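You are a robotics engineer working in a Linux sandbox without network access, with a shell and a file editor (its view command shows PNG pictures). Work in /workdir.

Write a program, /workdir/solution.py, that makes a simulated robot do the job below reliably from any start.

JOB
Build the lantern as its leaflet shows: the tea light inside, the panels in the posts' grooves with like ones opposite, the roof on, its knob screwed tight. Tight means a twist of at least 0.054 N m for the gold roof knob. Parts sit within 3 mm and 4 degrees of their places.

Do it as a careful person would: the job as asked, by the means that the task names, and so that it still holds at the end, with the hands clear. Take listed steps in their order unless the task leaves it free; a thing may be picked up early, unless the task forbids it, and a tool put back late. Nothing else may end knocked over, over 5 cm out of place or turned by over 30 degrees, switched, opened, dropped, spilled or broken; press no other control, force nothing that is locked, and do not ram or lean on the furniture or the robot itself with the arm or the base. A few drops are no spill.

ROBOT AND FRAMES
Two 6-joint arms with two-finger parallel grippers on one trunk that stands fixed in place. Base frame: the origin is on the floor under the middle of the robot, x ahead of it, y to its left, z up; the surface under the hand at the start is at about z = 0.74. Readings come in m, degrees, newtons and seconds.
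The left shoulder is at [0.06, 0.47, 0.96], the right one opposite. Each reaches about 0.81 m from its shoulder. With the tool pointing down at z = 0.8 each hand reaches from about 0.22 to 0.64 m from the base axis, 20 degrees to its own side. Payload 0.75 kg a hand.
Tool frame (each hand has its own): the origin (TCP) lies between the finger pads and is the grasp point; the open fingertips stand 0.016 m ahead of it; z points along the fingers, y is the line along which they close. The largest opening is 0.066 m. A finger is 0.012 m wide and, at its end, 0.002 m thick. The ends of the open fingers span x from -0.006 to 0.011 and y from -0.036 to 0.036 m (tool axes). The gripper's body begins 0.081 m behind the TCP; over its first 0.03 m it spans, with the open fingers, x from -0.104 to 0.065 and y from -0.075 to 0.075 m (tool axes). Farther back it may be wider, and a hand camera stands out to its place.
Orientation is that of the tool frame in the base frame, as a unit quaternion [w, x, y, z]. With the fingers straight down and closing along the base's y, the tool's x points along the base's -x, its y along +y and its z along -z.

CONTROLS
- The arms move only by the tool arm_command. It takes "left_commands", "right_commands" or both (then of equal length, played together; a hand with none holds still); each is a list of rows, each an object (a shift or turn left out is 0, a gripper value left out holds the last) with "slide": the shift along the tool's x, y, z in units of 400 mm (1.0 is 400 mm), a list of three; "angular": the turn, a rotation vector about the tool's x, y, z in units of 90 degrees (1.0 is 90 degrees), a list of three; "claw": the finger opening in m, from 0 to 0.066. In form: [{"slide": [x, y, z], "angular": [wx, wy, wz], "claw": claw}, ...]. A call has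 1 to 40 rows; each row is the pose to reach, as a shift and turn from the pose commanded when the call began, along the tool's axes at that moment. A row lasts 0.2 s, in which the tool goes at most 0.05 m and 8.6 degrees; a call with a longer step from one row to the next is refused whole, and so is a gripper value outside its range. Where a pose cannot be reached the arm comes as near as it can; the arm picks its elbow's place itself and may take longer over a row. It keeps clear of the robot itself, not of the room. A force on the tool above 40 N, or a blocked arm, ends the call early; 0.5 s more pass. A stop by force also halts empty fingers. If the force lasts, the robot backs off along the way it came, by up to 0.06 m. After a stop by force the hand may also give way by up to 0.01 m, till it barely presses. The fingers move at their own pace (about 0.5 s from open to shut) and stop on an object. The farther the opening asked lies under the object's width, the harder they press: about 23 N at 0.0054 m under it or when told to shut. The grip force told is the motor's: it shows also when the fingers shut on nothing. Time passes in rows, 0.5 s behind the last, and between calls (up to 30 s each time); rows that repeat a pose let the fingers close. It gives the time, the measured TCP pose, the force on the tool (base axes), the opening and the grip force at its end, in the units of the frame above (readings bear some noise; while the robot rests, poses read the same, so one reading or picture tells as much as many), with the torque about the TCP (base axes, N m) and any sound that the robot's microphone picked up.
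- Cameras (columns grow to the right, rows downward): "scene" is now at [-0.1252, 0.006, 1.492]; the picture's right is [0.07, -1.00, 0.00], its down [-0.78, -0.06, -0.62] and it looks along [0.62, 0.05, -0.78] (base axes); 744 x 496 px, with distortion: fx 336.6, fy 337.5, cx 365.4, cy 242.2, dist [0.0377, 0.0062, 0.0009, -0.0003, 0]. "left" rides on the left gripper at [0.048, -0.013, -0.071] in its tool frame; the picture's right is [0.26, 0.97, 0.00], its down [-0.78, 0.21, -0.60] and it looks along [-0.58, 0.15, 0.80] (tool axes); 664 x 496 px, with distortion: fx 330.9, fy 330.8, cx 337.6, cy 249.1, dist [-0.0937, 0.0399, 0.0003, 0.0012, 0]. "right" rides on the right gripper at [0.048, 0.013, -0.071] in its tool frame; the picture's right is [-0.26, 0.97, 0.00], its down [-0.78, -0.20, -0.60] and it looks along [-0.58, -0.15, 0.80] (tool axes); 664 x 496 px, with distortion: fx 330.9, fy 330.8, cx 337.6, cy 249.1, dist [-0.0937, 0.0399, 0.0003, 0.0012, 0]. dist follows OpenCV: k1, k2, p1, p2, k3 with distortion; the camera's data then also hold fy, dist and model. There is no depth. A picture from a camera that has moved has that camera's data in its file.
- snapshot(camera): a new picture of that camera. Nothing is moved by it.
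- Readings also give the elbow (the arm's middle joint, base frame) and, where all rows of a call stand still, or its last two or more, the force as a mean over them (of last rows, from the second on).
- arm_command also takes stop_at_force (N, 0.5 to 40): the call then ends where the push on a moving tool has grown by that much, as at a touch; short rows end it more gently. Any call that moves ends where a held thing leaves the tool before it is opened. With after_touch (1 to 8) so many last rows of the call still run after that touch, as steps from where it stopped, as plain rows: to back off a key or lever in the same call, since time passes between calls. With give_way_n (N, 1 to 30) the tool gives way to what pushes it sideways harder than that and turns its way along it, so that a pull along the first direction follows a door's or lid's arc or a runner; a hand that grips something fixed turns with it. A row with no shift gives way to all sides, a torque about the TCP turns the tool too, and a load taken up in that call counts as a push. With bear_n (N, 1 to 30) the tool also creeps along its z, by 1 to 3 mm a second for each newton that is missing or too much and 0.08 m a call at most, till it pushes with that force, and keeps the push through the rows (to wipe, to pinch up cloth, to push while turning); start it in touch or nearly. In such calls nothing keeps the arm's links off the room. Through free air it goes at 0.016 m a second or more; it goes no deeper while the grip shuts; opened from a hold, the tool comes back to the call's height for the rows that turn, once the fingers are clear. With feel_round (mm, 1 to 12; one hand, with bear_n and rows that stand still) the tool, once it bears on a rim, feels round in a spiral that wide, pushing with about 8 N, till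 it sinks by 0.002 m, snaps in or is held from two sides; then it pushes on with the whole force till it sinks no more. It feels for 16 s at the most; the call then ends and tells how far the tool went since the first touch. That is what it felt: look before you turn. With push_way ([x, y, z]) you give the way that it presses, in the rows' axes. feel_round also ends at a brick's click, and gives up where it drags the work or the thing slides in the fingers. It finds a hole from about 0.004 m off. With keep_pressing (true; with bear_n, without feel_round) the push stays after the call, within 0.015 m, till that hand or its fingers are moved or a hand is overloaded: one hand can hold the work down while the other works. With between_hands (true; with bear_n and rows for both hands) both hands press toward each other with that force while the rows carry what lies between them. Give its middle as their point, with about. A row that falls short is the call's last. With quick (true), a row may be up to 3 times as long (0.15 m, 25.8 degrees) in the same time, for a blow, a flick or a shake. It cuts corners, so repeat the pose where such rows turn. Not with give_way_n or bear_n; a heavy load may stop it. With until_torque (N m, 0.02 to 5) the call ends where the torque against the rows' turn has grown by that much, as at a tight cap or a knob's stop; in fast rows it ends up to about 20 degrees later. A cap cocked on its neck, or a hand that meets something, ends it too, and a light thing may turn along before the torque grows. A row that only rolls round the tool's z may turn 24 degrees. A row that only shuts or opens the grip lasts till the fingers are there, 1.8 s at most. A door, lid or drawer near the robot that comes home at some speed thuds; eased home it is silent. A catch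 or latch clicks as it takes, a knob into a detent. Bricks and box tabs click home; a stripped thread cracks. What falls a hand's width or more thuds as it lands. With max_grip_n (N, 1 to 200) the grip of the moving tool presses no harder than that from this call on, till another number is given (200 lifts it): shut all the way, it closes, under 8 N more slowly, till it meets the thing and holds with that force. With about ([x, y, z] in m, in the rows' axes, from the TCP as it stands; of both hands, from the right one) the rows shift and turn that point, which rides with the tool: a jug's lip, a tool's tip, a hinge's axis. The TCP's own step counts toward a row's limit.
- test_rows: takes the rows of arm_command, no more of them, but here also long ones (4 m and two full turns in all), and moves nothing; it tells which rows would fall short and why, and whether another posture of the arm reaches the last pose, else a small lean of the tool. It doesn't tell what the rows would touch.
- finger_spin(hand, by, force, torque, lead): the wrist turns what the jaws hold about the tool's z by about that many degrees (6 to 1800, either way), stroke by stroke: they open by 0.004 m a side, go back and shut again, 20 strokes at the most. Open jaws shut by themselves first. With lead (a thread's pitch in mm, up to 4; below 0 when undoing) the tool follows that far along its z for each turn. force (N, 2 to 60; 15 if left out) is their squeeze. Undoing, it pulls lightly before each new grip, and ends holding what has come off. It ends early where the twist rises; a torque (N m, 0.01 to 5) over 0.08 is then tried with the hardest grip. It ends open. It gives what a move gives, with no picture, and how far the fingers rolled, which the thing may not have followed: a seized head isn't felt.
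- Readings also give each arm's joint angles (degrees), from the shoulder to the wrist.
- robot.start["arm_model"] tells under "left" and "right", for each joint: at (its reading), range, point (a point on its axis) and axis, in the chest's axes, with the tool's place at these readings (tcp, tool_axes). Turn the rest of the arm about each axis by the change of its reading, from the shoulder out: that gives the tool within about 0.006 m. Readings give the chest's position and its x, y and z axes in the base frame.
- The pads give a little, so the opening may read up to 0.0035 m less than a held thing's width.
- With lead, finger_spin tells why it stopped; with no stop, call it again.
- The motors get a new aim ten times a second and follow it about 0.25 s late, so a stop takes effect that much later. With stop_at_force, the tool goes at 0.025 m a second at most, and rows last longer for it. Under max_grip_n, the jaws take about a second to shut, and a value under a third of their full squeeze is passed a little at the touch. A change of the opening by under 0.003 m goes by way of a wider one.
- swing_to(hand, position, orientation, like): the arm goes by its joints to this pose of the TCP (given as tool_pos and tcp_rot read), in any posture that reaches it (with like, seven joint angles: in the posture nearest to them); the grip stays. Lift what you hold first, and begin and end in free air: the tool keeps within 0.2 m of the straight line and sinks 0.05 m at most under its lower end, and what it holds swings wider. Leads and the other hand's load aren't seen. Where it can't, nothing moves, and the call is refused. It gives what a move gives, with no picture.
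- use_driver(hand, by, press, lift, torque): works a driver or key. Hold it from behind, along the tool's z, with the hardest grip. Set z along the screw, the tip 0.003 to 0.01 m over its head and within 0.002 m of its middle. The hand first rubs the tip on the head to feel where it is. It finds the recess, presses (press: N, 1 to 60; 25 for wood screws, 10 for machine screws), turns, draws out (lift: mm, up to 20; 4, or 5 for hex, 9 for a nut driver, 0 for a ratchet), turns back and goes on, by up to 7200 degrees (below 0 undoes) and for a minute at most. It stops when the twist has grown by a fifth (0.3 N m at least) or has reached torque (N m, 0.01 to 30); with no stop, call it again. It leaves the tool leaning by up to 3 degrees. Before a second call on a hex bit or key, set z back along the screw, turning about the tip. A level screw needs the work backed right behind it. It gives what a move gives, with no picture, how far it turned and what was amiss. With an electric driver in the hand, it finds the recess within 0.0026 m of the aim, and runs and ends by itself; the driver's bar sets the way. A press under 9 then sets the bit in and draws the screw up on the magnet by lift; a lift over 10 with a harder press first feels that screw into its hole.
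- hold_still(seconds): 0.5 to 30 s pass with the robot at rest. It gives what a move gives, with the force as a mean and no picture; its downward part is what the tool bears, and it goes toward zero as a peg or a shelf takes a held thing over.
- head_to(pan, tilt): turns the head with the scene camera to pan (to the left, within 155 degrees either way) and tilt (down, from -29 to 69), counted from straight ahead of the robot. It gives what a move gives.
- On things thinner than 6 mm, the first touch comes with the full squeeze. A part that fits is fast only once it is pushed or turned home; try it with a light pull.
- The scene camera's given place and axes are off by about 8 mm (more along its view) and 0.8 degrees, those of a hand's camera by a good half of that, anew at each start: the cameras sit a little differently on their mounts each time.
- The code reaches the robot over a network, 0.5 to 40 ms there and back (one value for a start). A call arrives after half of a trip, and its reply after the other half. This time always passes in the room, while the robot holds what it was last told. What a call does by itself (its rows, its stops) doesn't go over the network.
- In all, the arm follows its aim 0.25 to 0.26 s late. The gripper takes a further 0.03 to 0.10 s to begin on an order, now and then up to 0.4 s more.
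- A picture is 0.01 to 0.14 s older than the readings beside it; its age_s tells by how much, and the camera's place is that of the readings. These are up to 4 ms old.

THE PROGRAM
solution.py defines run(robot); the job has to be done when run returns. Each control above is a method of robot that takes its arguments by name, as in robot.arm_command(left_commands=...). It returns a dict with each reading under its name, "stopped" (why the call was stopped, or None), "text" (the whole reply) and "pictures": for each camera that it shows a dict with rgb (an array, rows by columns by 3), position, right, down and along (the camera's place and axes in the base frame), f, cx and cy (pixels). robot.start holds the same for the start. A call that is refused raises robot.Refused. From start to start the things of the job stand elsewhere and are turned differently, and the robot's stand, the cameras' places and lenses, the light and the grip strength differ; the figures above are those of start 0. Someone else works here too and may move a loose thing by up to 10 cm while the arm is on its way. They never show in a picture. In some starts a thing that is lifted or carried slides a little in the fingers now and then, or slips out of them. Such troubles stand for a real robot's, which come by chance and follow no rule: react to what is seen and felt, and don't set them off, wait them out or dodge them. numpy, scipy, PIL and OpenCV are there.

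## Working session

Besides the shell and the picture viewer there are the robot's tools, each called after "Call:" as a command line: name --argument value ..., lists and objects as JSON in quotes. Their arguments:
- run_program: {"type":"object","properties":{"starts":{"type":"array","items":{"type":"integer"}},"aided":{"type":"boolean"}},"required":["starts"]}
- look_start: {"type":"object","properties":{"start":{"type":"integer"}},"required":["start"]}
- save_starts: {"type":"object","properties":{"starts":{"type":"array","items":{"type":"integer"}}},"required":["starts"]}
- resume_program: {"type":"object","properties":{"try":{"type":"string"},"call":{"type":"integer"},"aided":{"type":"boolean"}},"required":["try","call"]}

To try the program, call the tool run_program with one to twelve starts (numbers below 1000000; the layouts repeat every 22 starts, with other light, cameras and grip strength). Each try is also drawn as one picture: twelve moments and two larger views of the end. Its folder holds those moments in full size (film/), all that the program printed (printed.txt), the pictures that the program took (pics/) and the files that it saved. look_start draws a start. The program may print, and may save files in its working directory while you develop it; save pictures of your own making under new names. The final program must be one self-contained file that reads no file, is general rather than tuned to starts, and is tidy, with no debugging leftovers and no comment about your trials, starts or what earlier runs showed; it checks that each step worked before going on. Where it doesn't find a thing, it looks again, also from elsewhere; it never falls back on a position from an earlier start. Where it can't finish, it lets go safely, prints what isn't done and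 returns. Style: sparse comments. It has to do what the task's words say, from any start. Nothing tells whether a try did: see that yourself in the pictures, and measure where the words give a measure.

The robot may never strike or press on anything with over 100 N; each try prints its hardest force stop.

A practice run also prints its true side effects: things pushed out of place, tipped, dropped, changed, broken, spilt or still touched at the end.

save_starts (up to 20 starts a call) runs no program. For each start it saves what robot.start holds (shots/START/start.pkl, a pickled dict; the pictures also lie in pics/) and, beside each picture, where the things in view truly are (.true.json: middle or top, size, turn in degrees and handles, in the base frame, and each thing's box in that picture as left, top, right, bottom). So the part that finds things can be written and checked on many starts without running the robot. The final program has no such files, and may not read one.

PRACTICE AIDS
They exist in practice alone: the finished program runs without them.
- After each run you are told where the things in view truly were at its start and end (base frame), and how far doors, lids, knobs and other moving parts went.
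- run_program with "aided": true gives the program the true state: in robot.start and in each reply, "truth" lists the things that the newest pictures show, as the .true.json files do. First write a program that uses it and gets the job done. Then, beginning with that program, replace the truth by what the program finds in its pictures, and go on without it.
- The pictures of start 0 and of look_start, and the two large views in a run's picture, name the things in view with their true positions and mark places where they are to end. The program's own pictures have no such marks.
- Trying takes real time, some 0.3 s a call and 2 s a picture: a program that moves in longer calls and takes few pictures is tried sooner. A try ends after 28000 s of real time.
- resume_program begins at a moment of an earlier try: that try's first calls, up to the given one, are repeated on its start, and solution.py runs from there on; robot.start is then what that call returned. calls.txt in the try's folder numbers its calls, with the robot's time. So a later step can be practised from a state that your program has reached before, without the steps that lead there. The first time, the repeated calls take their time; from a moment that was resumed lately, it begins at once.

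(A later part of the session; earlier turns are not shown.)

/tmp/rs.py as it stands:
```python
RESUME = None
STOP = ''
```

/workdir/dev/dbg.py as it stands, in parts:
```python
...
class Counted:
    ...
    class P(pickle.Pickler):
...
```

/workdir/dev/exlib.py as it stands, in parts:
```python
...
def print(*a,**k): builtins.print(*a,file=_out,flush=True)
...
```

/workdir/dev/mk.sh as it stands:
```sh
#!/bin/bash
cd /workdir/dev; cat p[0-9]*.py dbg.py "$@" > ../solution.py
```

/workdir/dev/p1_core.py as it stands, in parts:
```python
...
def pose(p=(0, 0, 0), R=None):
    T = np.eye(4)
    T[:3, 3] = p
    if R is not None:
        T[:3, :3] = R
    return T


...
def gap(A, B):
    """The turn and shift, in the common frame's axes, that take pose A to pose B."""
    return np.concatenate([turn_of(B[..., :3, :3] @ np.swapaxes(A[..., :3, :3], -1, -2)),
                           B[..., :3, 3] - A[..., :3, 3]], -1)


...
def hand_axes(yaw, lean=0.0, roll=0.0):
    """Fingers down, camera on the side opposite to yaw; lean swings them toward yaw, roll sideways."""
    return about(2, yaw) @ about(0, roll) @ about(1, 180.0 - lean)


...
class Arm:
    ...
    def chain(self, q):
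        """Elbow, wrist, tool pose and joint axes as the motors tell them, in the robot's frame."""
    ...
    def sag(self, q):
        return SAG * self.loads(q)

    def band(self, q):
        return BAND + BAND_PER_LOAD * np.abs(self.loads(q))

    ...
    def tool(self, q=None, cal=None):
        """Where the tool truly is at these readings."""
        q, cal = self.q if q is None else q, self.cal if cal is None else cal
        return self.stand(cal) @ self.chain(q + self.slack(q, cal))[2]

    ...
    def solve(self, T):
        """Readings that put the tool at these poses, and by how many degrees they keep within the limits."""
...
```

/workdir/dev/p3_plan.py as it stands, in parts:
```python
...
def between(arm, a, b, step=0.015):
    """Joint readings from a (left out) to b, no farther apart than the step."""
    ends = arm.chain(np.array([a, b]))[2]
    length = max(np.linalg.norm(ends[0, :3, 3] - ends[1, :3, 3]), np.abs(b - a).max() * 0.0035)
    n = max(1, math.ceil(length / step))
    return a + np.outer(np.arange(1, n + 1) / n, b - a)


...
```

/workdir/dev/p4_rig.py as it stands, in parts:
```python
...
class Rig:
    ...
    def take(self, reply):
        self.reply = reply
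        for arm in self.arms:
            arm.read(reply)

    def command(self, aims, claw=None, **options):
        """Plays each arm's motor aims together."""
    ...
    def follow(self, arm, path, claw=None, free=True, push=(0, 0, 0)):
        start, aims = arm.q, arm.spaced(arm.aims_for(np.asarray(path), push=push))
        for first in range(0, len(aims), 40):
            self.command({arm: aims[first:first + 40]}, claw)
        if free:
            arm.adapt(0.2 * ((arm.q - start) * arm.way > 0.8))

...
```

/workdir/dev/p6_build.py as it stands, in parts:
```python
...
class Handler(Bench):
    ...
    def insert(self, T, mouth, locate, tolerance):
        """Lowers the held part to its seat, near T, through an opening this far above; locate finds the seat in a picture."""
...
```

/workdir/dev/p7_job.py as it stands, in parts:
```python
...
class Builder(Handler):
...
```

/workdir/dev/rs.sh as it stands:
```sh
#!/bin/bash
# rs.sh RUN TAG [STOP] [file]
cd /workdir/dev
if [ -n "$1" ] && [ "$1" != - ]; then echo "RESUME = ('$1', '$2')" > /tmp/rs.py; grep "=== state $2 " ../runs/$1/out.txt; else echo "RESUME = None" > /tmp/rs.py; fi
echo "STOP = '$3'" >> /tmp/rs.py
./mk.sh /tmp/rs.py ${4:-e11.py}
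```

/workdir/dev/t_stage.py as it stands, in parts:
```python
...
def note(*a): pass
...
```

```bash
cd /workdir/dev; for r in 0 14; do echo "##### $r"; sed -n '/=== state roof /,/TROUBLE/p' ../runs/030_start$r/out.txt | grep -v "^look .* miss \[" | cut -c1-220; done;  echo "#### 4"; sed -n '/=== state panel2 /,/TROUBLE/p' ../runs/030_start4/out.txt | cut -c1-220
```

```text
##### 0
=== state roof call 431 t 543.7
plan right knob 2.397 [-144.12   43.13    0.      0.      0.  ] -> [  40.26    0.67  169.9  -150.      0.13] lean 0.0 q [ 31.  23.  80.   1.  76. 134.] [-1.77 -1.77 15.  ]
  pic 79
close fit [-147.17   46.8     0.      0.      0.  ] 0.974 79.325
  hover 1.0 [-0.31 -1.4  -1.76] [1. 1. 3.]
  hover 1 [-0.94 -0.65  0.27] [-3. -5.  1.]
  hover 1 [ 0.63 -0.63 -0.4 ] [-4. -5.  2.]
  hover 1 [ 0.13 -0.04 -0.4 ] [-3. -6.  1.]
width 23.6 [ 0.21  0.13 -0.36  0.39  0.78  0.47]
  pic 80
    TRUE knob(-0 -0 z194 y-33 t0) 
held fit False [ 0.68  0.26 -0.06 -0.68 -0.03 -1.02] 0.731 99.698 0.993
refit [ 0.29  0.43 -0.1  -0.28 -0.3  -0.04] 0.95 168.819
  hover 1.0 [-0.17 -0.5   2.26] [2. 0. 3.]
  hover 1 [0.03 1.39 0.05] [-7. -5. -3.]
  hover 1 [-0.27  0.94 -1.01] [-7. -4. -2.]
  hover 1 [-0.09 -1.34 -0.39] [-7. -5. -1.]
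  hover 1 [-1.01  0.05  0.61] [-7. -5. -3.]
  pic 81
    TRUE post(-42 -41 z5 y-180 t1) post(43 42 z5 y-1 t0) panel(43 0 z18 y-91 t0) panel(0 -42 z18 y-1 t0) panel(-41 1 z18 y-90 t1) roof(2 1 z114 y-181 t1) knob(2 -0 z172 y-33 t1) 
held fit False [-0.2   0.17 -0.01  0.09  0.07  0.07] 0.712 95.209 0.996
refit [ 0.84 -1.37 -0.13  2.03  0.77  4.15] 0.945 148.994
  hover 1.0 [0.2  0.97 1.12] [2. 1. 2.]
  hover 1 [ 0.36 -0.52 -0.56] [-8. -5. -3.]
  hover 1 [ 0.39 -1.34 -0.96] [-7. -5. -3.]
  hover 1 [-0.55 -0.99  0.35] [-7. -4. -3.]
  hover 1 [0.46 0.27 0.87] [-6. -5. -1.]
knob hold [ 0.23  0.04 25.52] 179.361
  on stud [-0.25 -0.65 55.49] [-1. -1.  1.]
  turned [-1.67 -0.84 53.16] [-7. -4. -3.] [ 0.06 -0.2   0.  ]
  pic 82
    TRUE post(-42 -41 z5 y179 t0) post(-41 43 z5 y89 t0) post(42 -42 z5 y-91 t0) panel(42 0 z18 y-91 t0) panel(-1 -41 z18 y-1 t0) panel(-42 2 z18 y-91 t0) panel(1 42 z18 y179 t0) roof(0 1 z116 y178 t1) knob(-0 -0 z173 y7
held fit False [ 0.17  0.28 -0.29  0.01 -0.04  0.08] 0.739 92.346 1.002
refit [-0.16  1.24 -1.36 -2.27 -0.26 -0.09] 0.891 225.473
  pulled [-1.05 -0.09 57.86] 55.927 [ 6.  3. -1.]
  pic 83
    TRUE post(-42 -41 z5 y-181 t0) panel(-41 2 z18 y-91 t0) roof(0 1 z111 y178 t0) knob(0 1 z167 y8 t0) 
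refit [-1.03  0.83 -0.73 -1.88 -0.86 -3.83] 0.932 154.985
refit [ 0.    0.    0.   -0.27  0.01 -3.89] 0.879 102.224
stroke 55.853 [-0.08  0.77  0.93] [ 0.08 -0.1  -0.01]
  hover 1.0 [ 0.17 -0.29  0.28] [2. 0. 4.]
  twist [0.   0.12 0.  ] 0.442 [-1. -1.  1.] 24.4 3.8
  pic 84
    TRUE panel(-42 1 z18 y-91 t0) panel(-0 43 z18 y-181 t0) roof(0 1 z111 y179 t0) knob(0 1 z166 y50 t0) 
refit [ 0.07 -0.41  0.59 -0.76  0.24 -0.29] 0.972 157.0
refit [ 0.    0.    0.    0.59  0.06 -1.13] 0.863 89.685
stroke 55.002 [ 1.2  -0.38  3.05] [0.04 0.01 0.01]
  hover 1.0 [-0.68  0.38 -0.32] [2. 0. 3.]
  hover 1 [-0.92 -0.65 -1.8 ] [-8. -5. -1.]
  hover 0 [-0.43 -0.35 -0.98] [-7. -5. -0.]
  twist [ 0.02 -0.08  0.  ] 0.574 [-6. -3.  0.] 24.3 5.9
  pic 85
    TRUE panel(42 -1 z18 y-91 t0) panel(1 43 z18 y-181 t0) roof(-0 -0 z111 y178 t0) knob(-0 -0 z165 y91 t0) 
refit [ 0.03 -0.01 -0.68  0.49 -0.5   0.02] 0.949 168.0
refit [ 0.    0.    0.    0.56 -0.01 -0.8 ] 0.901 100.446
stroke 54.183 [-1.95 -1.62 -1.23] [ 0.06  0.   -0.03]
  hover 1.0 [ 0.09 -0.57  1.47] [2. 0. 3.]
  twist [0.   0.01 0.01] 0.343 [ 0. -0.  2.] 24.1 4.0
  pic 86
    TRUE panel(-0 42 z18 y-181 t0) knob(0 1 z165 y131 t0) 
refit [ 0.01  0.08  0.48 -0.09  0.38 -0.08] 0.973 157.0
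refit [ 0.    0.    0.    0.55  0.04 -0.94] 0.879 97.308
stroke 53.319 [2.72 0.02 5.46] [-0.06  0.07  0.  ]
  hover 1.0 [0.11 1.77 0.22] [2. 1. 4.]
  hover 1 [ 0.55 -0.69  0.22] [-7. -4. -1.]
  hover 1 [-0.59  0.18  0.24] [-8. -4. -2.]
  hover 1 [ 0.08 -0.76  0.11] [-8. -4. -2.]
  hover 1 [ 0.09 -0.92 -2.03] [-3. -3.  0.]
  twist [ 0.01 -0.04  0.02] 0.797 [-3. -2. -0.] 24.0 6.5
  pic 87
    TRUE post(-42 -42 z5 y-181 t0) post(-41 42 z5 y89 t0) post(42 -43 z5 y-91 t0) post(43 41 z5 y-1 t0) panel(1 42 z18 y-181 t0) roof(-0 0 z111 y-181 t0) knob(-0 0 z164 y173 t0) 
refit [-0.03 -0.1   0.31  0.05  0.54  0.1 ] 0.97 171.0
refit [ 0.    0.    0.    0.55  0.02 -0.78] 0.848 99.619
stroke 52.43 [-1.56 -1.82 -1.97] [-0.03  0.01 -0.01]
  hover 1.0 [-1.49 -0.65 -1.17] [ 1. -0.  4.]
  hover 0 [ 0.38  0.29 -1.59] [-5. -4. -0.]
  hover 0 [-1.17 -0.55  0.08] [-7. -4. -1.]
  hover 0 [-1.04 -0.05 -0.11] [-7. -4. -1.]
  hover 1 [-0.67 -1.22 -0.21] [-7. -5. -1.]
  twist [-0.07  0.13  0.02] 0.608 [ 0. -0.  0.] 24.2 5.5
  pic 88
    TRUE panel(2 42 z18 y-181 t0) roof(1 -0 z111 y-181 t0) knob(1 -0 z163 y-143 t0) 
refit [ 0.01  0.1   0.02  0.25 -0.08 -0.16] 0.956 165.0
refit [ 0.    0.    0.    0.48  0.03 -0.98] 0.86 98.713
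stroke 51.61 [-1.02 -3.1  -0.76] [-0.07  0.01  0.01]
  hover 1.0 [1.43 0.97 1.24] [2. 0. 2.]
  hover 0 [-0.43 -0.66  1.27] [-8. -5. -1.]
  hover 1 [ 0.58 -0.25  1.86] [-7. -5. -1.]
  hover 1 [-0.78 -0.07  1.07] [-9. -5. -1.]
  hover 1 [-1.8  -0.21  0.57] [-8. -4. -1.]
  twist [-0.03  0.17 -0.01] -0.21 [1. 0. 1.] 20.6 4.3
  pic 89
    TRUE panel(-41 -0 z18 y-90 t0) panel(1 42 z18 y-180 t0) knob(-0 0 z162 y-26 t0) 
refit [ 0.02 -0.09  0.24 -0.52 -0.5   0.08] 0.962 182.0
refit [ 0.    0.    0.    0.48  0.05 -0.73] 0.886 86.902
stroke 50.797 [-3.61 -1.96  0.28] [-0.03  0.1   0.02]
  hover 1.0 [-0.93 -0.54 -1.68] [ 2. -0.  3.]
  hover 0 [-0.81 -0.87 -1.86] [-8. -4. -2.]
  hover 1 [-0.59  1.42 -0.42] [-8. -5. -2.]
  hover 1 [-0.73  0.65  1.22] [-7. -4. -1.]
  hover 1 [-0.66  0.44  0.33] [-7. -4. -1.]
  twist [-0.03  0.12  0.01] 0.582 [-4. -1. -1.] 24.7 5.1
  pic 90
    TRUE post(-40 42 z5 y89 t1) panel(42 -2 z18 y-91 t0) panel(-41 1 z18 y-91 t0) panel(2 42 z18 y179 t0) roof(1 -1 z111 y178 t0) knob(1 -1 z162 y-35 t0) 
refit [ 0.02  0.1  -1.46  0.78 -0.6   0.05] 0.955 162.0
refit [ 0.    0.    0.    0.52 -0.02  0.12] 0.883 87.068
stroke 50.873 [-0.18 -3.12  0.1 ] [-0.05  0.07 -0.03]
  hover 1.0 [1.82 0.95 0.53] [1. 1. 3.]
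  hover 0 [-0.34 -0.54 -0.24] [-6. -4. -0.]
  hover 0 [1.18 0.76 0.53] [-7. -5. -1.]
  hover 0 [-0.91 -0.62  0.42] [-7. -4. -2.]
  hover 0 [ 0.56  0.49 -0.57] [-5. -3. -0.]
  HEAR 722.6 stopped in row 12 (right hand): the held thing left the tool; the commanded pose is now the measured one ['stopped in row 12 (right hand): the held thing left the tool; the commanded pose is now the measured
TROUBLE a move ended early: stopped in row 12 (right hand): the held thing left the tool; the commanded pose is now the measured one
##### 14
=== state roof call 550 t 658.5
plan right knob 2.444 [-89.35  60.65   0.   120.     0.  ] -> [ 40.37   0.58 169.8  -60.03   0.1 ] lean 0.0 q [30. 25. 76.  2. 80. 78.] [-2.41 -0.65 15.  ]
  pic 113
close fit [-90.83  60.13   0.   120.     0.  ] 1.0 88.428
  hover 1.0 [-0.38 -0.56  1.18] [3. 0. 2.]
  hover 0 [ 0.02 -0.69 -0.24] [-4. -5.  2.]
  hover 1 [-0.7  -0.85  0.36] [-5. -5.  2.]
  hover 0 [-1.05 -0.3  -0.44] [-5. -5.  2.]
width 23.5 [ 0.59 -0.73 -0.08  1.37  0.65 -0.54]
  pic 114
    TRUE knob(-1 1 z191 y67 t2) 
held fit False [-1.91  0.06  0.02 -0.37  0.56 -0.49] 0.711 107.554 0.999
refit [ 0.21  0.49 -0.07  0.07 -0.21  0.26] 0.923 210.5
  hover 1.0 [ 0.94  0.09 -0.65] [2. 0. 3.]
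  hover 1 [ 0.54  0.61 -0.55] [-8. -4. -2.]
  hover 0 [-0.81  0.04  0.05] [-8. -4. -2.]
  hover 1 [ 0.11  0.   -0.35] [-7. -5. -2.]
  pic 115
    TRUE knob(0 1 z173 y68 t2) 
held fit False [-0.44  0.5   0.05  0.18  0.11 -0.21] 0.718 108.045 1.0
refit [-0.11 -0.28  0.09  0.15 -0.14 -0.13] 0.967 183.0
knob hold [-0.71  0.66 24.75] 177.582
  on stud [ 0.84 -0.89 57.28] [-0. -0.  5.]
  turned [ 0.91 -0.87 55.14] [-4. -2.  1.] [0.06 0.04 0.04]
  pic 116
    TRUE post(-41 43 z5 y90 t0) post(42 42 z5 y-1 t0) panel(42 0 z18 y-90 t0) panel(0 -42 z18 y0 t0) panel(-42 -0 z18 y-90 t0) roof(1 1 z114 y-90 t0) knob(1 1 z171 y109 t0) 
held fit False [ 1.55  0.06 -0.03 -0.06 -0.29 -0.89] 0.698 100.255 0.997
refit [ 0.03 -0.26  0.02  1.31  1.06  0.65] 0.884 221.0
  pulled [ 0.88 -0.95 58.62] 55.963 [ 6.  4. -1.]
  pic 117
    TRUE post(-41 42 z5 y90 t0) roof(1 1 z111 y-90 t0) knob(1 1 z167 y109 t0) 
refit [-0.   -0.48  0.12  1.16  1.39 -0.13] 0.939 169.0
refit [ 0.    0.    0.    0.45  0.02 -0.22] 0.856 104.021
stroke 55.869 [-0.12 -0.32  7.32] [-0.09  0.11  0.02]
  hover 1.0 [0.17 0.42 0.64] [1. 1. 3.]
  twist [ 0.09 -0.06 -0.03] 0.517 [-2. -1.  1.] 24.4 4.1
  pic 118
    TRUE post(-43 -41 z5 y-181 t0) panel(42 0 z18 y-91 t0) panel(-42 1 z18 y-91 t0) panel(-0 42 z18 y-180 t0) roof(0 1 z111 y-90 t0) knob(0 1 z166 y151 t0) 
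refit [ 0.02  0.3   0.06 -0.72 -0.15  0.09] 0.958 167.0
refit [ 0.    0.    0.   -0.25  0.04 -0.67] 0.853 99.13
stroke 55.112 [ 1.07 -0.82  3.95] [-0.06  0.09  0.01]
  hover 1.0 [ 0.37 -0.11  0.31] [2. 2. 3.]
  twist [-0.06 -0.06  0.06] 0.469 [0. 0. 1.] 24.1 4.8
  pic 119
    TRUE post(-42 43 z5 y90 t1) post(41 -42 z5 y-91 t0) panel(-0 42 z18 y-181 t0) roof(-1 1 z111 y-90 t0) knob(-1 1 z166 y-167 t0) 
refit [-0.    0.07 -0.42 -0.94 -0.45  0.1 ] 0.96 164.0
refit [ 0.    0.    0.   -0.3  -0.03 -0.79] 0.892 101.188
stroke 54.232 [ 1.57 -1.86  4.32] [-0.12  0.08  0.01]
  hover 1.0 [-0.16 -0.64 -0.67] [1. 0. 4.]
  hover 1 [-0.55  0.24 -0.57] [-7. -4. -1.]
  hover 1 [ 0.24  0.36 -0.68] [-9. -5. -3.]
  twist [-0.1   0.12  0.03] 0.665 [-3. -2.  0.] 24.2 6.0
  pic 120
    TRUE panel(42 -1 z18 y-91 t0) panel(1 42 z18 y-181 t0) roof(0 0 z111 y-91 t0) knob(0 0 z165 y-125 t0) 
refit [-0.   -0.07 -1.02  0.4  -0.4  -0.04] 0.958 177.0
refit [ 0.    0.    0.   -0.22 -0.05 -0.86] 0.882 98.017
stroke 53.419 [-0.31 -1.76 -1.32] [-0.03  0.13  0.04]
  hover 1.0 [-0.36  0.65  2.1 ] [3. 1. 3.]
  hover 1 [ 0.24  0.21 -1.74] [-7. -4. -1.]
  hover 0 [-1.41 -0.62  0.18] [-8. -5. -2.]
  hover 0 [-0.25  0.16  0.46] [-8. -4. -1.]
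  twist [-0.04 -0.04  0.03] 0.942 [-3. -1.  0.] 24.1 5.9
  pic 121
    TRUE post(-41 43 z5 y90 t1) panel(0 -42 z18 y-1 t0) roof(1 1 z111 y-91 t0) knob(1 1 z164 y-84 t0) 
refit [ 0.02  0.15  0.17  0.82  0.59 -0.03] 0.955 192.0
refit [ 0.    0.    0.   -0.23  0.03 -0.95] 0.89 96.702
stroke 52.497 [-0.92 -0.25  0.79] [-0.02 -0.06  0.  ]
  hover 1.0 [ 0.39 -0.08  0.01] [2. 1. 3.]
  twist [-0.06  0.03  0.  ] 0.728 [ 1. -0.  3.] 23.9 6.8
  pic 122
    TRUE roof(0 1 z111 y-91 t0) knob(0 1 z163 y-43 t0) 
refit [ 0.01 -0.06  0.27 -0.69 -0.13  0.02] 0.954 172.0
refit [ 0.    0.    0.   -0.23 -0.02 -0.85] 0.893 96.425
stroke 51.628 [ 1.28 -0.87  2.46] [ 0.02 -0.07 -0.03]
  hover 1.0 [-0.48  0.25 -0.28] [2. 1. 2.]
  twist [-0.06  0.13  0.06] 0.277 [3. 1. 5.] 24.2 5.1
  pic 123
    TRUE post(-42 43 z5 y89 t0) knob(0 0 z162 y66 t0) 
refit [-0.01 -0.04 -0.4   0.16 -0.68 -0.01] 0.955 169.0
refit [ 0.    0.    0.   -0.29 -0.   -0.79] 0.889 81.361
stroke 50.84 [ 1.92 -1.45  3.1 ] [-0.06  0.16 -0.03]
  hover 1.0 [ 0.18 -0.32  1.33] [0. 0. 2.]
  twist [-0.08  0.12  0.06] 0.587 [3. 2. 4.] 24.5 5.7
  pic 124
    TRUE light(0 1 z12 y-139 t0) panel(42 -1 z18 y-90 t0) roof(0 0 z111 y-92 t0) 
refit [-0.01  0.02 -0.19 -0.14  0.03 -0.04] 0.965 163.0
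refit [ 0.    0.    0.   -0.38 -0.03 -0.08] 0.876 83.231
stroke 50.799 [ 1.56 -1.45  5.17] [ 0.04 -0.05 -0.03]
  hover 1.0 [ 0.02 -0.63 -1.5 ] [1. 0. 3.]
  hover 1 [-0.87  0.48 -0.41] [-8. -5. -2.]
  hover 1 [ 0.03  0.89 -0.17] [-7. -5. -1.]
  hover 1 [-0.93 -0.14 -0.11] [-6. -5. -1.]
  hover 1 [0.3  0.25 0.49] [-7. -5. -2.]
  HEAR 806.5 stopped in row 12 (right hand): the held thing left the tool; the commanded pose is now the measured one ['stopped in row 12 (right hand): the held thing left the tool; the commanded pose is now the measured
TROUBLE a move ended early: stopped in row 12 (right hand): the held thing left the tool; the commanded pose is now the measured one
#### 4
```

```bash
cd /workdir/dev; for r in 0 14; do sed -n '/TROUBLE a move/,$p' ../runs/030_start$r/out.txt | head -14 | cut -c1-250; grep -n "swing_to" ../runs/030_start$r/calls.txt | head; done; grep -B3 -A6 "swing_to" ../runs/030_start0/calls.txt | cut -c1-330 | head -24; echo; grep -B22 -A12 -m1 TROUBLE ../runs/030_start4/out.txt | cut -c1-220; grep -B3 -A4 "swing_to" ../runs/030_start4/calls.txt | cut -c1-330 | head -14; ls ../runs/030_start0 | grep -v "^pic[0-9]"; ls ../runs/030_start0/film
```

```text
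TROUBLE a move ended early: stopped in row 12 (right hand): the held thing left the tool; the commanded pose is now the measured one
look right miss [-0.12 -0.09  0.19  0.1   0.01 -0.56]
  pic 91
    TRUE post(-41 42 z5 y89 t1) post(44 -43 z5 y-90 t2) post(44 40 z5 y0 t2) panel(44 -2 z18 y-91 t2) panel(1 -43 z18 y-1 t0) panel(-41 -0 z18 y-91 t0) panel(2 41 z18 y179 t0) roof(15 -4 z109 y-177 t4) knob(17 -4 z164 y-30 t4) 
look right miss [-0.07 -0.04 -0.03 -0.4   1.1  -0.71]
  pic 92
    TRUE light(-1 -1 z12 y-149 t0) post(-43 -42 z5 y-180 t0) post(-42 42 z5 y89 t1) post(43 -43 z5 y-90 t2) post(43 40 z5 y0 t2) panel(43 -2 z18 y-91 t2) panel(0 -43 z18 y-1 t0) panel(1 41 z18 y179 t0) roof(14 -4 z109 y-177 t4) knob(16 -4 z164 y-30 t
local fit [ 42.83  -0.6  166.28  -1.48   1.05] 0.048 100.081
   place knob [155. -90.] 0.377
   place knob [ 167. -108.] 0.214
     fit [152.25 -87.42   0.     0.     0.  ] 0.436 18.522
     fit [144.07 -88.69  -1.08   0.02  35.71] 0.317 24.688
     fit [ 165.78 -109.04  -12.      0.      0.  ] 0.047 14.766
     fit [ 157.07 -108.     -0.88    0.06   35.46] 0.005 22.972
573:573 723.4 s swing_to
TROUBLE a move ended early: stopped in row 12 (right hand): the held thing left the tool; the commanded pose is now the measured one
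look right miss [-0.05 -0.08  0.08  0.06 -0.25 -0.29]
  pic 125
    TRUE post(43 -42 z5 y-90 t1) post(43 41 z5 y0 t1) panel(43 -1 z18 y-90 t1) roof(14 -2 z110 y-89 t4) knob(17 -2 z164 y69 t4) 
look right miss [-0.1  -0.02  0.02 -0.29  0.81 -0.57]
  pic 126
local fit [ 43.29   1.38 165.57  88.55   1.83] 0.044 101.686
   place knob [155. -87.] 0.328
   place knob [ 167. -105.] 0.13
     fit [150.06 -84.53   0.     0.     0.  ] 0.809 9.795
     fit [141.86 -85.7   -1.49   0.03  36.06] 0.761 9.995
     fit [ 166.98 -105.01  -12.      0.      0.  ] 0.005 16.839
     fit [ 156.83 -104.9    -0.93   -0.01   35.44] 0.019 23.451
found knob None None
654:654 807.3 s swing_to
570 718.1 s arm_command
571 719.9 s arm_command
572 722.6 s arm_command
573 723.4 s swing_to
574 724.3 s arm_command
575 725.6 s arm_command
576 729.1 s arm_command
577 729.1 s snapshot
578 732.9 s arm_command
579 732.9 s snapshot

refit [0. 0. 0. 0. 0. 0.] 0.0 0.0
  hover 1.0 [ 0.36 -0.62  1.26] [1. 1. 3.]
  hover 1 [0.95 1.44 0.8 ] [-6. -4. -2.]
  hover 1 [ 1.33 -0.29  0.48] [-7. -4. -2.]
  hover 1 [0.69 0.95 0.51] [-7. -4. -0.]
  hover 1 [0.51 0.25 0.5 ] [-7. -3. -1.]
look right miss [-0.04 -0.01  0.07 -0.14  0.07 -0.12]
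  pic 73
    TRUE post(42 -42 z5 y-90 t0) panel(0 -42 z117 y0 t1) 
held fit False [ 0.2  -0.11 -0.02 -0.19 -0.27  0.49] 0.959 98.98 0.999
refit [-0.17 -0.04  0.38 -0.05  0.22  0.  ] 0.908 24.273
refit [0. 0. 0. 0. 0. 0.] 0.0 0.0
  probe [0.1  0.85 0.06 0.25 0.54 0.55] -0.7 [-8. -3. -2.]
look right miss [ 0.05  0.02 -0.01  0.09 -0.28  0.15]
  pic 74
    TRUE panel(1 -41 z111 y0 t1) 
held fit False [ 0.02  0.   -0.04 -0.04 -0.05  0.36] 0.958 95.982 0.998
refit [-0.19  0.15  0.4   0.04  0.24  0.  ] 0.909 24.895
refit [0. 0. 0. 0. 0. 0.] 0.0 0.0
slip 0.374 [0.   0.   0.06 0.23 0.04 0.  ]
  carry 80.0 [ 0.11  0.17 -0.04 -0.12 -0.02  2.1 ] [5. 2. 2.] 1.2
  HEAR 520.1 stopped in row 4 (right hand): the held thing left the tool; the commanded pose is now the measured one ['stopped in row 4 (right hand): the held thing left the tool; the commanded pose is now the measured o
TROUBLE a move ended early: stopped in row 4 (right hand): the held thing left the tool; the commanded pose is now the measured one
look right miss [ 0.03  0.02 -0.04 -0.26  0.05  0.08]
  pic 75
    TRUE panel(0 -42 z18 y0 t0) 
look right miss [ 0.07  0.02  0.05  0.3  -0.3   0.35]
  pic 76
local fit [ 39.32 -33.09  72.95  89.88   1.96] 0.359 255.005
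found panel None None
board 0.567 0.643 369.522 [ 0.5  -0.24  0.74] 0.343 1.07
  pic 77
look right miss [ 0.09 -0.04  0.02  0.02 -0.96 -0.11]
  pic 78
look right miss [ 0.04  0.03  0.06  0.1  -0.06  0.22]
432 516.9 s snapshot
433 518.4 s arm_command
434 520.1 s arm_command
435 520.9 s swing_to
436 521.6 s arm_command
437 522.6 s arm_command
438 523.9 s arm_command
439 528.3 s arm_command
calls.txt
film
film.png
out.txt
pics
printed.txt
solution.py
state_crash.pkl
state_in.pkl
state_light.pkl
state_panel0.pkl
state_panel1.pkl
state_panel2.pkl
state_panel3.pkl
state_post0.pkl
state_post1.pkl
state_post2.pkl
state_post3.pkl
state_roof.pkl
state_survey.pkl
00_0s.png
01_21s.png
02_80s.png
03_103s.png
04_134s.png
05_196s.png
06_243s.png
07_340s.png
08_420s.png
09_524s.png
10_714s.png
11_773s.png
```

```bash
cd /workdir/dev; cat > st.py <<'EOF'
import sys,re,glob,collections,numpy as np
np.set_printoptions(precision=2,suppress=True,linewidth=200)
H=collections.defaultdict(list); P=collections.defaultdict(list)
for f in sorted(glob.glob('/workdir/runs/%s*/out.txt'%sys.argv[1])):
    part=None; s=f.split('/')[-2]+' '; n=0; t0=0
    for l in open(f):
        if l.startswith('plan'): part=l.split()[2]
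        m=re.match(r'  hover (\S+) \[(.*?)\]',l)
        if m: H[part,m[1]=='1.0'].append([float(x) for x in m[2].split()])
        m=re.match(r'  probe \[(.*?)\] (\S+) \[(.*?)\]',l)
        if m: n+=1; P[part].append([float(x) for x in m[1].split()][3:])
        m=re.match(r'=== state (\S+) call (\d+) t (\S+)',l)
        if m: s+='%s:%d/%.0fs '%(m[1],n,float(m[3])-t0); n=0; t0=float(m[3])
        if l.startswith('TROUBLE'): s+='T '
    print(s)
for k in sorted(H): a=np.array(H[k]); print(k,len(a),'mean',a.mean(0),'sd',a.std(0))
for k in P:
    a=np.array(P[k]); ok=a[:,2]<1.8; print(k,len(a),'ok',ok.sum(),'ok mean',a[ok].mean(0),a[ok].std(0),'caught',a[~ok].mean(0) if (~ok).any() else '')
EOF
python3 st.py 030
```

```text
030_start0 survey:0/48s in:0/62s light:1/31s post0:2/38s post1:5/68s post2:5/67s post3:1/33s panel0:2/47s panel1:1/33s panel2:1/36s panel3:1/56s roof:1/25s T T T T T T T T crash:0/228s 
030_start10 survey:0/45s T in:0/158s light:1/36s post0:9/91s post1:4/41s post2:3/55s post3:8/116s panel0:1/29s panel1:1/26s panel2:1/39s panel3:1/65s roof:1/35s knob:0/211s back:0/44s 
030_start14 survey:0/48s in:0/116s light:1/30s post0:3/39s post1:3/47s T post2:17/131s post3:5/64s panel0:1/31s panel1:1/35s panel2:1/38s panel3:1/54s roof:1/26s T T T T T T T T crash:0/474s 
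030_start19 survey:0/48s in:0/58s light:1/28s post0:2/62s post1:1/53s post2:3/48s post3:1/35s panel0:1/33s panel1:1/33s panel2:1/48s panel3:1/59s roof:1/26s knob:0/248s back:0/45s 
030_start2 survey:0/50s in:0/97s light:1/36s post0:1/23s post1:1/41s post2:2/37s post3:5/80s panel0:1/39s panel1:2/40s panel2:1/34s panel3:1/63s roof:1/24s knob:0/210s back:0/46s 
030_start4 survey:0/48s in:0/88s light:1/36s post0:4/52s post1:5/70s post2:2/42s post3:5/70s panel0:1/37s panel1:1/42s T T T T T T T T crash:1/366s 
('knob', False) 121 mean [-0.32  0.08 -0.06] sd [0.82 0.8  0.9 ]
('knob', True) 55 mean [-0.   -0.16  0.  ] sd [0.73 0.87 1.19]
('panel', False) 88 mean [-0.15 -0.02 -0.18] sd [0.94 0.84 1.24]
('panel', True) 61 mean [ 0.11 -0.02  0.37] sd [0.96 0.84 1.28]
('post', False) 213 mean [-0.19 -0.09 -0.24] sd [1.12 0.96 0.84]
('post', True) 149 mean [0.07 0.09 0.13] sd [0.9  0.67 1.03]
('roof', False) 10 mean [0.14 0.23 0.23] sd [1.   0.67 1.18]
('roof', True) 14 mean [ 0.17 -0.04 -0.35] sd [0.7  0.7  1.57]
('tea', False) 23 mean [-0.22 -0.24  0.4 ] sd [1.45 0.92 1.91]
('tea', True) 21 mean [ 0.32 -0.2   0.2 ] sd [0.61 1.26 1.18]
tea 6 ok 6 ok mean [ 0.26 -0.02  0.39] [0.72 0.75 0.53] caught 
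post 97 ok 22 ok mean [-0.17 -0.24  0.42] [0.44 0.43 0.61] caught [1.7  0.77 4.53]
panel 25 ok 22 ok mean [0.28 0.39 0.25] [0.94 0.84 0.85] caught [-0.03  0.92  2.96]
roof 5 ok 4 ok mean [0.29 0.23 0.02] [0.29 0.46 0.48] caught [1.01 0.87 1.81]
```

```bash
cd /workdir/dev; sed -n '/=== state post1 /,/=== state post2/p' ../runs/030_start14/out.txt | grep -v "^  pic\|^look\|^refit" | cut -c1-150 | sed 's/held fit \(True\|False\)/hf/' | head -90; grep -B12 -A25 -m1 TROUBLE ../runs/030_start10/out.txt | cut -c1-170
```

```text
=== state post1 call 190 t 280.3
plan right post 2.127 [ -90.01 -245.04    1.     90.31    0.1 ] -> [ 82.46 -41.39   5.   -89.9    0.  ] lean 15.0 q [ 18.  32.  85.  18.  61. -77.] [ 
close fit [ -90.08 -244.79    1.     90.54    0.14] 0.762 161.699
  hover 1.0 [1.03 0.36 1.38] [0. 0. 3.]
width 15.1 [-0.11  0.06 -0.02 -0.91 -0.34 -1.7 ]
    TRUE post(41 -43 z40 y-90 t1) 
hf [-0.62  0.55  0.89  0.83  1.32  0.06] 0.762 219.603 0.997
  hover 1.0 [ 0.62  0.76 -0.86] [ 1. -0.  3.]
  hover 1 [ 1.62 -0.46  0.65] [-8. -3. -0.]
  hover 1 [ 0.39 -0.19 -0.27] [-7. -2.  1.]
    TRUE post(41 -42 z21 y-89 t0) 
hf [-0.02  0.1  -0.27 -0.01 -0.18  0.  ] 0.769 214.645 0.999
  probe [0.04 0.02 0.66 2.21 1.82 4.53] 1.2 [-11.  -4.   7.]
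  carry 25.0 [-0.03 -0.43  0.08  1.82  0.2   0.23] [ 8.  3. -1.] 15.1
    TRUE post(-42 -42 z5 y-180 t0) post(42 -42 z30 y-90 t1) 
hf [-0.22  0.8   0.33  1.22  0.54 -0.67] 0.74 218.827 0.998
  hover 1.0 [-0.79  0.64  0.87] [1. 1. 3.]
  hover 1 [ 0.13  0.09 -0.03] [-8. -3.  0.]
    TRUE post(41 -42 z20 y-89 t0) 
hf [ 0.15 -0.04 -0.08 -0.01 -0.3   0.1 ] 0.761 222.73 0.999
  probe [-0.06  0.11  0.17  1.78  1.14  4.31] 0.1 [-12.  -4.   6.]
  carry 25.0 [-0.17 -0.18  0.2   0.46 -0.06 -0.26] [ 3.  1. -3.] 15.2
    TRUE post(41 -42 z29 y-89 t1) 
hf [-0.46  0.65  0.22  0.84  0.82 -0.4 ] 0.75 217.627 0.998
  hover 1.0 [-0.17 -0.31 -0.11] [ 1. -0.  3.]
    TRUE post(42 -42 z20 y-90 t0) 
hf [ 0.1  -0.03  0.04  0.03 -0.17  0.1 ] 0.756 225.579 1.002
  probe [ 0.09  0.08 -0.32  1.79  0.78  4.54] 2.7 [-12.  -4.   6.]
  carry 25.0 [ 0.07 -0.44  0.02  2.35  0.44  1.49] [-0. -1. -4.] 15.2
    TRUE post(-42 -41 z5 y-180 t0) post(43 -42 z31 y-89 t0) 
hf [-0.16  0.23  0.07  0.34  0.31 -0.24] 0.77 217.926 0.997
  hover 1.0 [-0.27  0.03  0.05] [ 0. -0.  2.]
    TRUE post(42 -42 z21 y-89 t0) 
hf [ 0.03  0.01 -0.07  0.03 -0.08  0.  ] 0.762 222.896 0.997
  probe [-0.09  0.05  0.03  1.77 -0.12  5.04] 2.1 [-11.  -3.   5.]
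  carry 25.0 [-0.05 -0.34 -0.03  1.92 -0.54  1.07] [-0.  0. -5.] 15.2
hf [-0.03  0.17  0.08  0.23  0.06  0.  ] 0.764 219.12 1.0
  hover 1.0 [-0.29 -0.52  0.65] [1. 0. 3.]
    TRUE post(42 -42 z20 y-89 t0) 
hf [ 0.06 -0.02 -0.02 -0.03 -0.09  0.03] 0.756 223.075 1.001
  probe [ 0.09 -0.01  0.05  1.07  1.02  4.69] 3.1 [-11.  -4.   6.]
  carry 25.0 [ 0.18 -0.17  0.16  0.39  0.99  0.77] [-0.  0. -5.] 15.2
    TRUE post(42 -41 z30 y-89 t0) 
hf [-0.05  0.21  0.02  0.33  0.08 -0.13] 0.746 228.331 1.004
  hover 1.0 [-0.45  0.63 -0.62] [ 2. -0.  4.]
    TRUE post(42 -42 z21 y-90 t0) 
hf [ 0.06  0.   -0.05 -0.01 -0.13  0.14] 0.76 221.318 1.0
  probe [-0.09  0.33 -0.17  1.17  0.55  4.06] 3.9 [-12.  -4.   5.]
  carry 25.0 [ 0.12 -0.01  0.24  0.1   0.81  0.35] [ 4.  1. -4.] 15.2
    TRUE post(41 -42 z30 y-89 t0) 
hf [-0.05  0.42  0.08  0.63  0.11 -0.33] 0.748 221.775 0.999
  hover 1.0 [-0.2   0.    0.54] [2. 0. 3.]
hf [ 0.02 -0.   -0.1  -0.04 -0.06 -0.01] 0.764 226.765 0.998
  probe [-0.07  0.06  0.16  1.35  0.48  4.86] 3.4 [-10.  -3.   5.]
  carry 25.0 [-0.07 -0.3   0.24  1.82 -0.05  1.  ] [-0.  0. -4.] 15.2
hf [-0.03  0.06  0.02  0.08  0.1   0.03] 0.762 227.836 0.999
  hover 1.0 [0.19 0.09 0.07] [ 2. -1.  3.]
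hf [ 0.04 -0.   -0.07  0.01 -0.15 -0.02] 0.773 226.833 0.998
  probe [ 0.11  0.12 -0.    1.42  0.26  5.07] 3.3 [-8. -2.  6.]
  carry 25.0 [ 0.17 -0.5   0.04  2.51  0.15  2.3 ] [ 2. -0. -4.] 15.2
    TRUE post(43 -42 z32 y-89 t1) 
hf [ 0.06  0.02  0.12  0.07  0.01 -0.07] 0.773 216.855 1.0
  hover 1.0 [0.92 0.19 1.84] [ 2. -0.  3.]
  hover 0 [-0.62 -0.19 -0.89] [-7. -3.  1.]
hf [ 0.02  0.03 -0.19  0.01 -0.16  0.06] 0.785 219.842 1.005
  hover 1.0 [-0.13 -0.35 -0.24] [3. 1. 3.]
  probe [-0.07  0.29  0.04  1.76  1.7   5.2 ] 3.0 [-11.  -3.   6.]
  carry 25.0 [-0.11 -0.17  0.3  -0.12 -0.48 -0.15] [ 9.  3. -3.] 15.1
hf [ 0.27  0.01 -0.07 -0.   -0.4  -0.04] 0.734 225.767 1.0
  hover 1.0 [0.88 0.53 1.62] [2. 0. 3.]
  hover 0 [ 1.92 -0.04  1.43] [-8. -2.  1.]
  hover 1 [-0.59 -0.33 -0.47] [-8. -3. -0.]
    TRUE post(42 -42 z21 y-89 t1) 
hf [ 0.1   0.    0.   -0.02 -0.14  0.11] 0.742 220.745 1.0
  probe [ 0.37 -0.03  0.08  1.77  1.19  4.7 ] -0.2 [-12.  -4.   5.]
  carry 25.0 [ 0.05 -0.54  0.28  2.34  0.48  1.34] [-0.  0. -4.] 15.1
hf [-0.3   0.51  0.12  0.79  0.53 -0.25] 0.735 229.356 1.0
  hover 1.0 [ 0.45 -0.3   0.23] [2. 0. 3.]
hf [ 0.06  0.02  0.08 -0.03 -0.02 -0.12] 0.732 228.36 1.014
  probe [0.04 0.48 0.15 0.36 0.07 4.29] 2.9 [-9. -3.  6.]
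  carry 25.0 [ 0.16 -0.36  0.37  1.36  0.77  0.62] [ 2.  0. -4.] 15.1
hf [ 0.05  0.09  0.05  0.19 -0.01 -0.04] 0.737 227.449 0.996
  hover 1.0 [-0.77  0.16 -0.84] [1. 1. 4.]
hf [ 0.    0.03 -0.12  0.01 -0.13 -0.05] 0.743 229.458 0.999
  hover 1.0 [ 1.31  0.08 -0.09] [2. 0. 3.]
  hover 0 [-0.46 -0.76 -1.06] [-8. -3. -0.]
  hover 1 [-0.69 -0.55 -0.28] [-8. -2. -0.]
  hover 0 [-0.82 -0.97 -0.09] [-8. -2. -0.]
  hover 1 [-0.33 -0.07 -0.59] [-8. -3.  1.]
  probe [-0.    0.43  0.71  1.2   0.8   4.54] 0.8 [-10.  -3.   8.]
   place knob [281. -93.] 0.218
   place knob [-175.   12.] 0.182
   place knob [-247. -435.] 0.158
     fit [-185.93   26.98  -12.      0.      0.  ] 0.743 155.74
found knob [-185.93   26.98  -12.      0.      0.  ] 0.743
=== state survey call 22 t 45.4
aside tea light [-90.   0.   0.] [inf inf]
aside tea light [-90. -40.   0.] [inf inf]
aside tea light [-90.  40.   0.] [inf inf]
aside tea light [-130.  -20.    0.] [inf inf]
aside tea light [-130.  -60.    0.] [inf inf]
aside tea light [-90.  80.   0.] [inf inf]
TROUBLE no arm reaches the tea light
aside knob [-90.  60.   0.] [1.13 1.31]
plan left knob 1.133 [-185.93   26.98  -12.      0.      0.  ] -> [-90.  60.   0. -30.   0.] lean 20.0 q [48. 49. 71. -1. 41.  3.] [ 0.  0. 15.]
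look left miss None
  pic 11
close fit [-185.73   27.12  -12.      0.      0.  ] 0.861 103.385
  hover 1.0 [0.62 0.23 0.09] [ 1. -3.  2.]
width 23.5 [ 0.15 -0.21 -0.3  -0.74 -0.42 -0.37]
look left miss [ 0.18  0.01  0.02 -0.66 -0.54  0.19]
  pic 12
held fit False [ 0.42  0.83 -0.14  0.48  0.14  0.06] 0.665 110.383 1.004
  hover 1.0 [-0.92  0.64  0.85] [ 3. -1.  2.]
  hover 0 [-0.92  0.92 -1.46] [-5.  6.  2.]
  hover 0 [-1.26  1.38 -2.29] [-6.  6.  2.]
  carry 10.0 [ 0.16  0.19  0.   -1.67  1.7  -1.97] [ 2. -2.  2.] 23.5
  carry 4.0 [ 0.14  0.24  0.02 -0.84  0.74 -1.46] [-7.  6.  2.] 23.5
  carry -0.5 [-0.04 -0.45 -0.18  0.97  0.1   0.74] [ 2. -3.  2.] 23.5
look left miss [-0.   -0.06 -0.04  0.06 -0.11  0.12]
  pic 13
found knob [-88.74  60.22   0.   -30.     0.  ] 0.876
aside tea light [-90. -20.   0.] [inf inf]
aside tea light [-130.    0.    0.] [inf inf]
aside tea light [-130.  -40.    0.] [inf inf]
aside tea light [-90. -60.   0.] [inf inf]
aside tea light [-130.  -80.    0.] [inf inf]
aside tea light [-130.  120.    0.] [inf inf]
```

```bash
cd /workdir/dev; for r in 0 2 4 10 14 19; do echo "## $r"; awk '/^plan/{p=$3} /^=== state/{st=$3} /^held fit/{ line=$0; gsub(/[\[\]]/," ",line); n=split(line,a," "); if (a[3]=="True" || a[7]^2+a[9]^2>4 || a[5]^2>6) print st,p,$0} /^close fit/{ if ($(NF-1)<0.55) print st,p,$0} /^width/{print > "/tmp/w.txt"}' ../runs/030_start$r/out.txt | cut -c1-150; done; grep -h "^close fit\|^plan" ../runs/030_start*/out.txt | grep -A1 "tea light\|roof\|knob" | grep -v "^--" | cut -c1-80 | paste - - | cut -c1-170
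```

```text
## 0
in tea held fit False [ 0.47  0.51  0.39  0.06 -0.24  2.19] 0.763 130.127 1.001
post0 post held fit False [ 0.57  1.55 -0.97  2.21 -1.14 -0.6 ] 0.846 230.849 1.0
post0 post held fit False [ 0.28  1.6  -0.38  2.32 -0.53 -0.84] 0.837 232.974 1.0
## 2
post2 post held fit False [ 0.38  1.71 -0.48  2.37 -0.77 -0.55] 0.906 355.878 1.003
## 4
panel1 panel held fit True [-0.03  0.23  0.24 -6.53  0.66 15.54] 0.958 100.043 1.876
## 10
post2 post held fit False [-0.01  1.74 -0.03  2.43  0.   -0.63] 0.886 354.081 1.0
post2 post held fit False [ 0.02  1.29 -0.06  1.88  0.   -0.71] 0.865 372.87 1.0
## 14
## 19
post3 panel held fit False [-0.02 -0.43  0.03 -0.52  0.45 -1.95] 0.966 98.445 1.001
plan right tea light 2.005 [ -40.06 -101.01    0.      0.      0.  ] -> [  40.  	close fit [-38.97 -99.96   0.     0.     0.  ] 0.975 141.187
plan right roof 2.015 [-96.95 221.13   0.    30.74   0.  ] -> [ 40.12   0.07 111	close fit [-91.63 224.46   0.    29.21   0.  ] 0.951 230.0
plan right roof 2.021 [-91.63 224.46   0.    29.21   0.  ] -> [ 40.12   0.07 111	close fit [-91.59 224.43   0.    29.25   0.  ] 0.942 237.0
plan right knob 2.397 [-144.12   43.13    0.      0.      0.  ] -> [  40.26    0	close fit [-147.17   46.8     0.      0.      0.  ] 0.974 79.325
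plan left knob 1.133 [-185.93   26.98  -12.      0.      0.  ] -> [-90.  60.   0	close fit [-185.73   27.12  -12.      0.      0.  ] 0.861 103.385
plan left tea light 1.144 [124.93 338.47   0.     0.     0.  ] -> [-90. -20.   0	close fit [124.99 338.47   0.     0.     0.  ] 0.956 148.261
plan right tea light 2.122 [-89.79 -21.89   0.    30.     0.  ] -> [  40.    0. 	close fit [-90.33 -22.35   0.    30.     0.  ] 0.945 146.931
plan right roof 2.314 [-20.97 229.21   0.    11.5    0.  ] -> [ 40.37   0.62 111	close fit [-20.9  228.16   0.    11.48   0.  ] 0.894 251.0
plan right knob 2.771 [-88.74  60.22   0.   -30.     0.  ] -> [ 40.44   2.18 170	close fit [-89.69  58.63   0.   -30.     0.  ] 0.992 86.841
plan left roof 0.736 [-26.11 258.04   0.    74.5    0.  ] -> [-90. 180.   0.  90	close fit [-25.97 258.07   0.    74.5    0.  ] 0.952 243.5
plan right knob 1.324 [-161.9  -288.09    0.      0.      0.  ] -> [-90.  60.   	close fit [-162.03 -287.92    0.      0.      0.  ] 0.899 117.586
plan right tea light 2.326 [-145.4  299.4    0.     0.     0. ] -> [40.  0. 12. 	close fit [-138.77  306.11    0.      0.      0.  ] 0.934 121.017
plan right tea light 2.364 [-138.77  306.11    0.      0.      0.  ] -> [ 40.   	close fit [-138.8   306.09    0.      0.      0.  ] 0.938 113.416
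plan right roof 2.025 [-89.72 179.9    0.    89.81   0.  ] -> [ 39.41  -0.2  111	close fit [-85.03 182.45   0.    88.41   0.  ] 0.951 267.0
plan right knob 2.444 [-89.35  60.65   0.   120.     0.  ] -> [ 40.37   0.58 169	close fit [-90.83  60.13   0.   120.     0.  ] 1.0 88.428
plan right tea light 1.916 [-72.02  84.     0.     0.     0.  ] -> [40.  0. 12. 	close fit [-71.81  83.25   0.     0.     0.  ] 0.964 147.399
plan right roof 1.925 [-25.   210.04   0.    72.14   0.  ] -> [ 39.45   0.13 111	close fit [-25.14 209.8    0.    72.03   0.  ] 0.956 240.0
plan right knob 4.177 [   6.98 -125.      0.      0.      0.  ] -> [ 40.01   0.3	close fit [   7.03 -125.14    0.      0.      0.  ] 0.989 79.878
plan left tea light 5.06 [157.17 237.17   0.     0.     0.  ] -> [-90.   0.   0.	close fit [156.95 236.99   0.     0.     0.  ] 0.946 102.657
plan right tea light 1.929 [-90.29   2.14   0.   -60.     0.  ] -> [40.  0. 12. 	close fit [-90.82   4.29   0.   -60.     0.  ] 0.957 146.157
plan right roof 2.124 [-72.03 318.04   0.    48.04   0.  ] -> [ 39.9    0.29 111	close fit [-68.   317.3    0.    47.88   0.  ] 0.966 236.5
plan right knob 2.221 [-77.99 153.06   0.     0.     0.  ] -> [ 40.57   1.06 169	close fit [-78.2  152.39   0.     0.     0.  ] 0.915 80.542
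plan right tea light 1.043 [-171.88 -137.63   -3.25   -0.03   27.37] -> [-90.   	close fit [-171.11 -138.03   -3.66    0.04   28.31] 0.767 157.327
plan right tea light 2.172 [-89.88  -0.64   0.    90.     0.  ] -> [  40.    0. 	close fit [-90.88  -0.55   0.    90.     0.  ] 0.989 141.338
```

```bash
cd /workdir/dev; cat > e12.py <<'EOF'


def run(robot):
    b = Builder(Counted(robot)); arm = b.right
    def log(tag, ref): note(tag, 'q-ref', arm.q - ref, 'mm', gap(arm.tool(ref), arm.tool())[3:] * 1e3, 't', b.reply['time_s'])
    def swing(q):
        T = arm.chain(q)[2]; x, y, z, w = Rotation.from_matrix(T[:3, :3]).as_quat().tolist()
        b.take(robot.swing_to(hand=arm.name, position=T[:3, 3].tolist(), orientation=[w, x, y, z], like=np.insert(q, 2, 0).tolist()))
    def cycle(tag, A, ref):
        for s in (1, -1):
            b.command({arm: np.linspace(A, A + 3 * s, 4)[1:]}); b.command({arm: np.linspace(A + 3 * s, A, 4)[1:]}); got.append(arm.q)
        note(tag, 'centre - ref', (got[-1] + got[-2]) / 2 - ref, 'half band', (got[-2] - got[-1]) / 2)
    got = []
    T = pose((0.45, -0.25, 0.98), hand_axes(0)); q = arm.solve(T)[0]
    b.follow(arm, between(arm, arm.q, q)); log('arrive', q); A = q - arm.sag(q); note('sag', arm.sag(q), 'band', arm.band(q))
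    b.command({arm: [A]}); cycle('before', A, q)
    swing(A); log('swing to aim', q); note(b.reply['text']); arm.aim = A
    b.command({arm: [A]}); log('zero row', q); cycle('after swing A', A, q)
    swing(q); log('swing to q', q); arm.aim = q
    b.command({arm: [q]}); log('zero row', q); cycle('after swing q', q, q)
    b.command({arm: [A]}); cycle('back', A, q)
    b.take(robot.finger_spin(hand='right', by=360, lead=1.0, force=10)); log('spin', q); note(b.reply['text'])
    arm.aim = A + np.r_[0, 0, 0, 0, 0, arm.q[5] - q[5]]; A = arm.aim; q = q + np.r_[0, 0, 0, 0, 0, arm.q[5] - q[5]]
    cycle('after spin', A, q)
    b.take(robot.arm_command(right_commands=[{"slide": [0, 0, 0.01 * k]} for k in range(1, 6)], stop_at_force=0.5)); log('stop', q); note(b.reply['text'])
    arm.aim = A = arm.q.copy(); q0 = arm.q.copy(); cycle('after stop (centre-sag-q)', A, q0 + arm.sag(q0))
EOF
./rs.sh - - - e12.py
```

```text
(no output)
```

Call:
run_program --starts '[0]' --aided true

```text
start 0: the program ran to its end; ended at 42 s after 33 calls; force stops 0; side effects: none; picture: runs/031_start0/film.png
truly, at the start (base frame, m): battery tea light middle [0.46, -0.081, 0.771], turned 3.0 degrees; grooved corner post middle [0.41, -0.125, 0.809], turned 0.0 degrees; grooved corner post middle [0.41, -0.175, 0.809], turned 0.0 degrees; grooved corner post middle [0.41, -0.225, 0.809], turned 90.0 degrees; grooved corner post middle [0.41, -0.275, 0.809], turned -90.0 degrees; white snowflake panel middle [0.599, 0.17, 0.8], turned -90.0 degrees; red star panel middle [0.559, -0.25, 0.8], turned -90.0 degrees; white snowflake panel middle [0.599, -0.13, 0.8], turned -90.0 degrees; red star panel middle [0.559, 0.29, 0.8], turned -90.0 degrees; lantern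 roof middle [0.403, 0.241, 0.781], turned -149.0 degrees; gold roof knob middle [0.356, 0.063, 0.767], turned -175.0 degrees; blue project board middle [0.5, 0.02, 0.754], turned -90.0 degrees; lantern base middle [0.54, 0.02, 0.761], turned -90.0 degrees
truly, at the end (base frame, m): battery tea light middle [0.46, -0.081, 0.771], turned 3.0 degrees; grooved corner post middle [0.41, -0.125, 0.809], turned 0.0 degrees; grooved corner post middle [0.41, -0.175, 0.809], turned 0.0 degrees; grooved corner post middle [0.41, -0.225, 0.809], turned 90.0 degrees; grooved corner post middle [0.41, -0.275, 0.809], turned -90.0 degrees; white snowflake panel middle [0.599, 0.17, 0.8], turned -90.0 degrees; red star panel middle [0.559, -0.25, 0.8], turned -90.0 degrees; white snowflake panel middle [0.599, -0.13, 0.8], turned -90.0 degrees; red star panel middle [0.559, 0.29, 0.8], turned -90.0 degrees; lantern roof middle [0.403, 0.241, 0.781], turned -149.0 degrees; gold roof knob middle [0.356, 0.063, 0.767], turned -175.0 degrees; blue project board middle [0.5, 0.02, 0.754], turned -90.0 degrees; lantern base middle [0.54, 0.02, 0.761], turned -90.0 degrees
```

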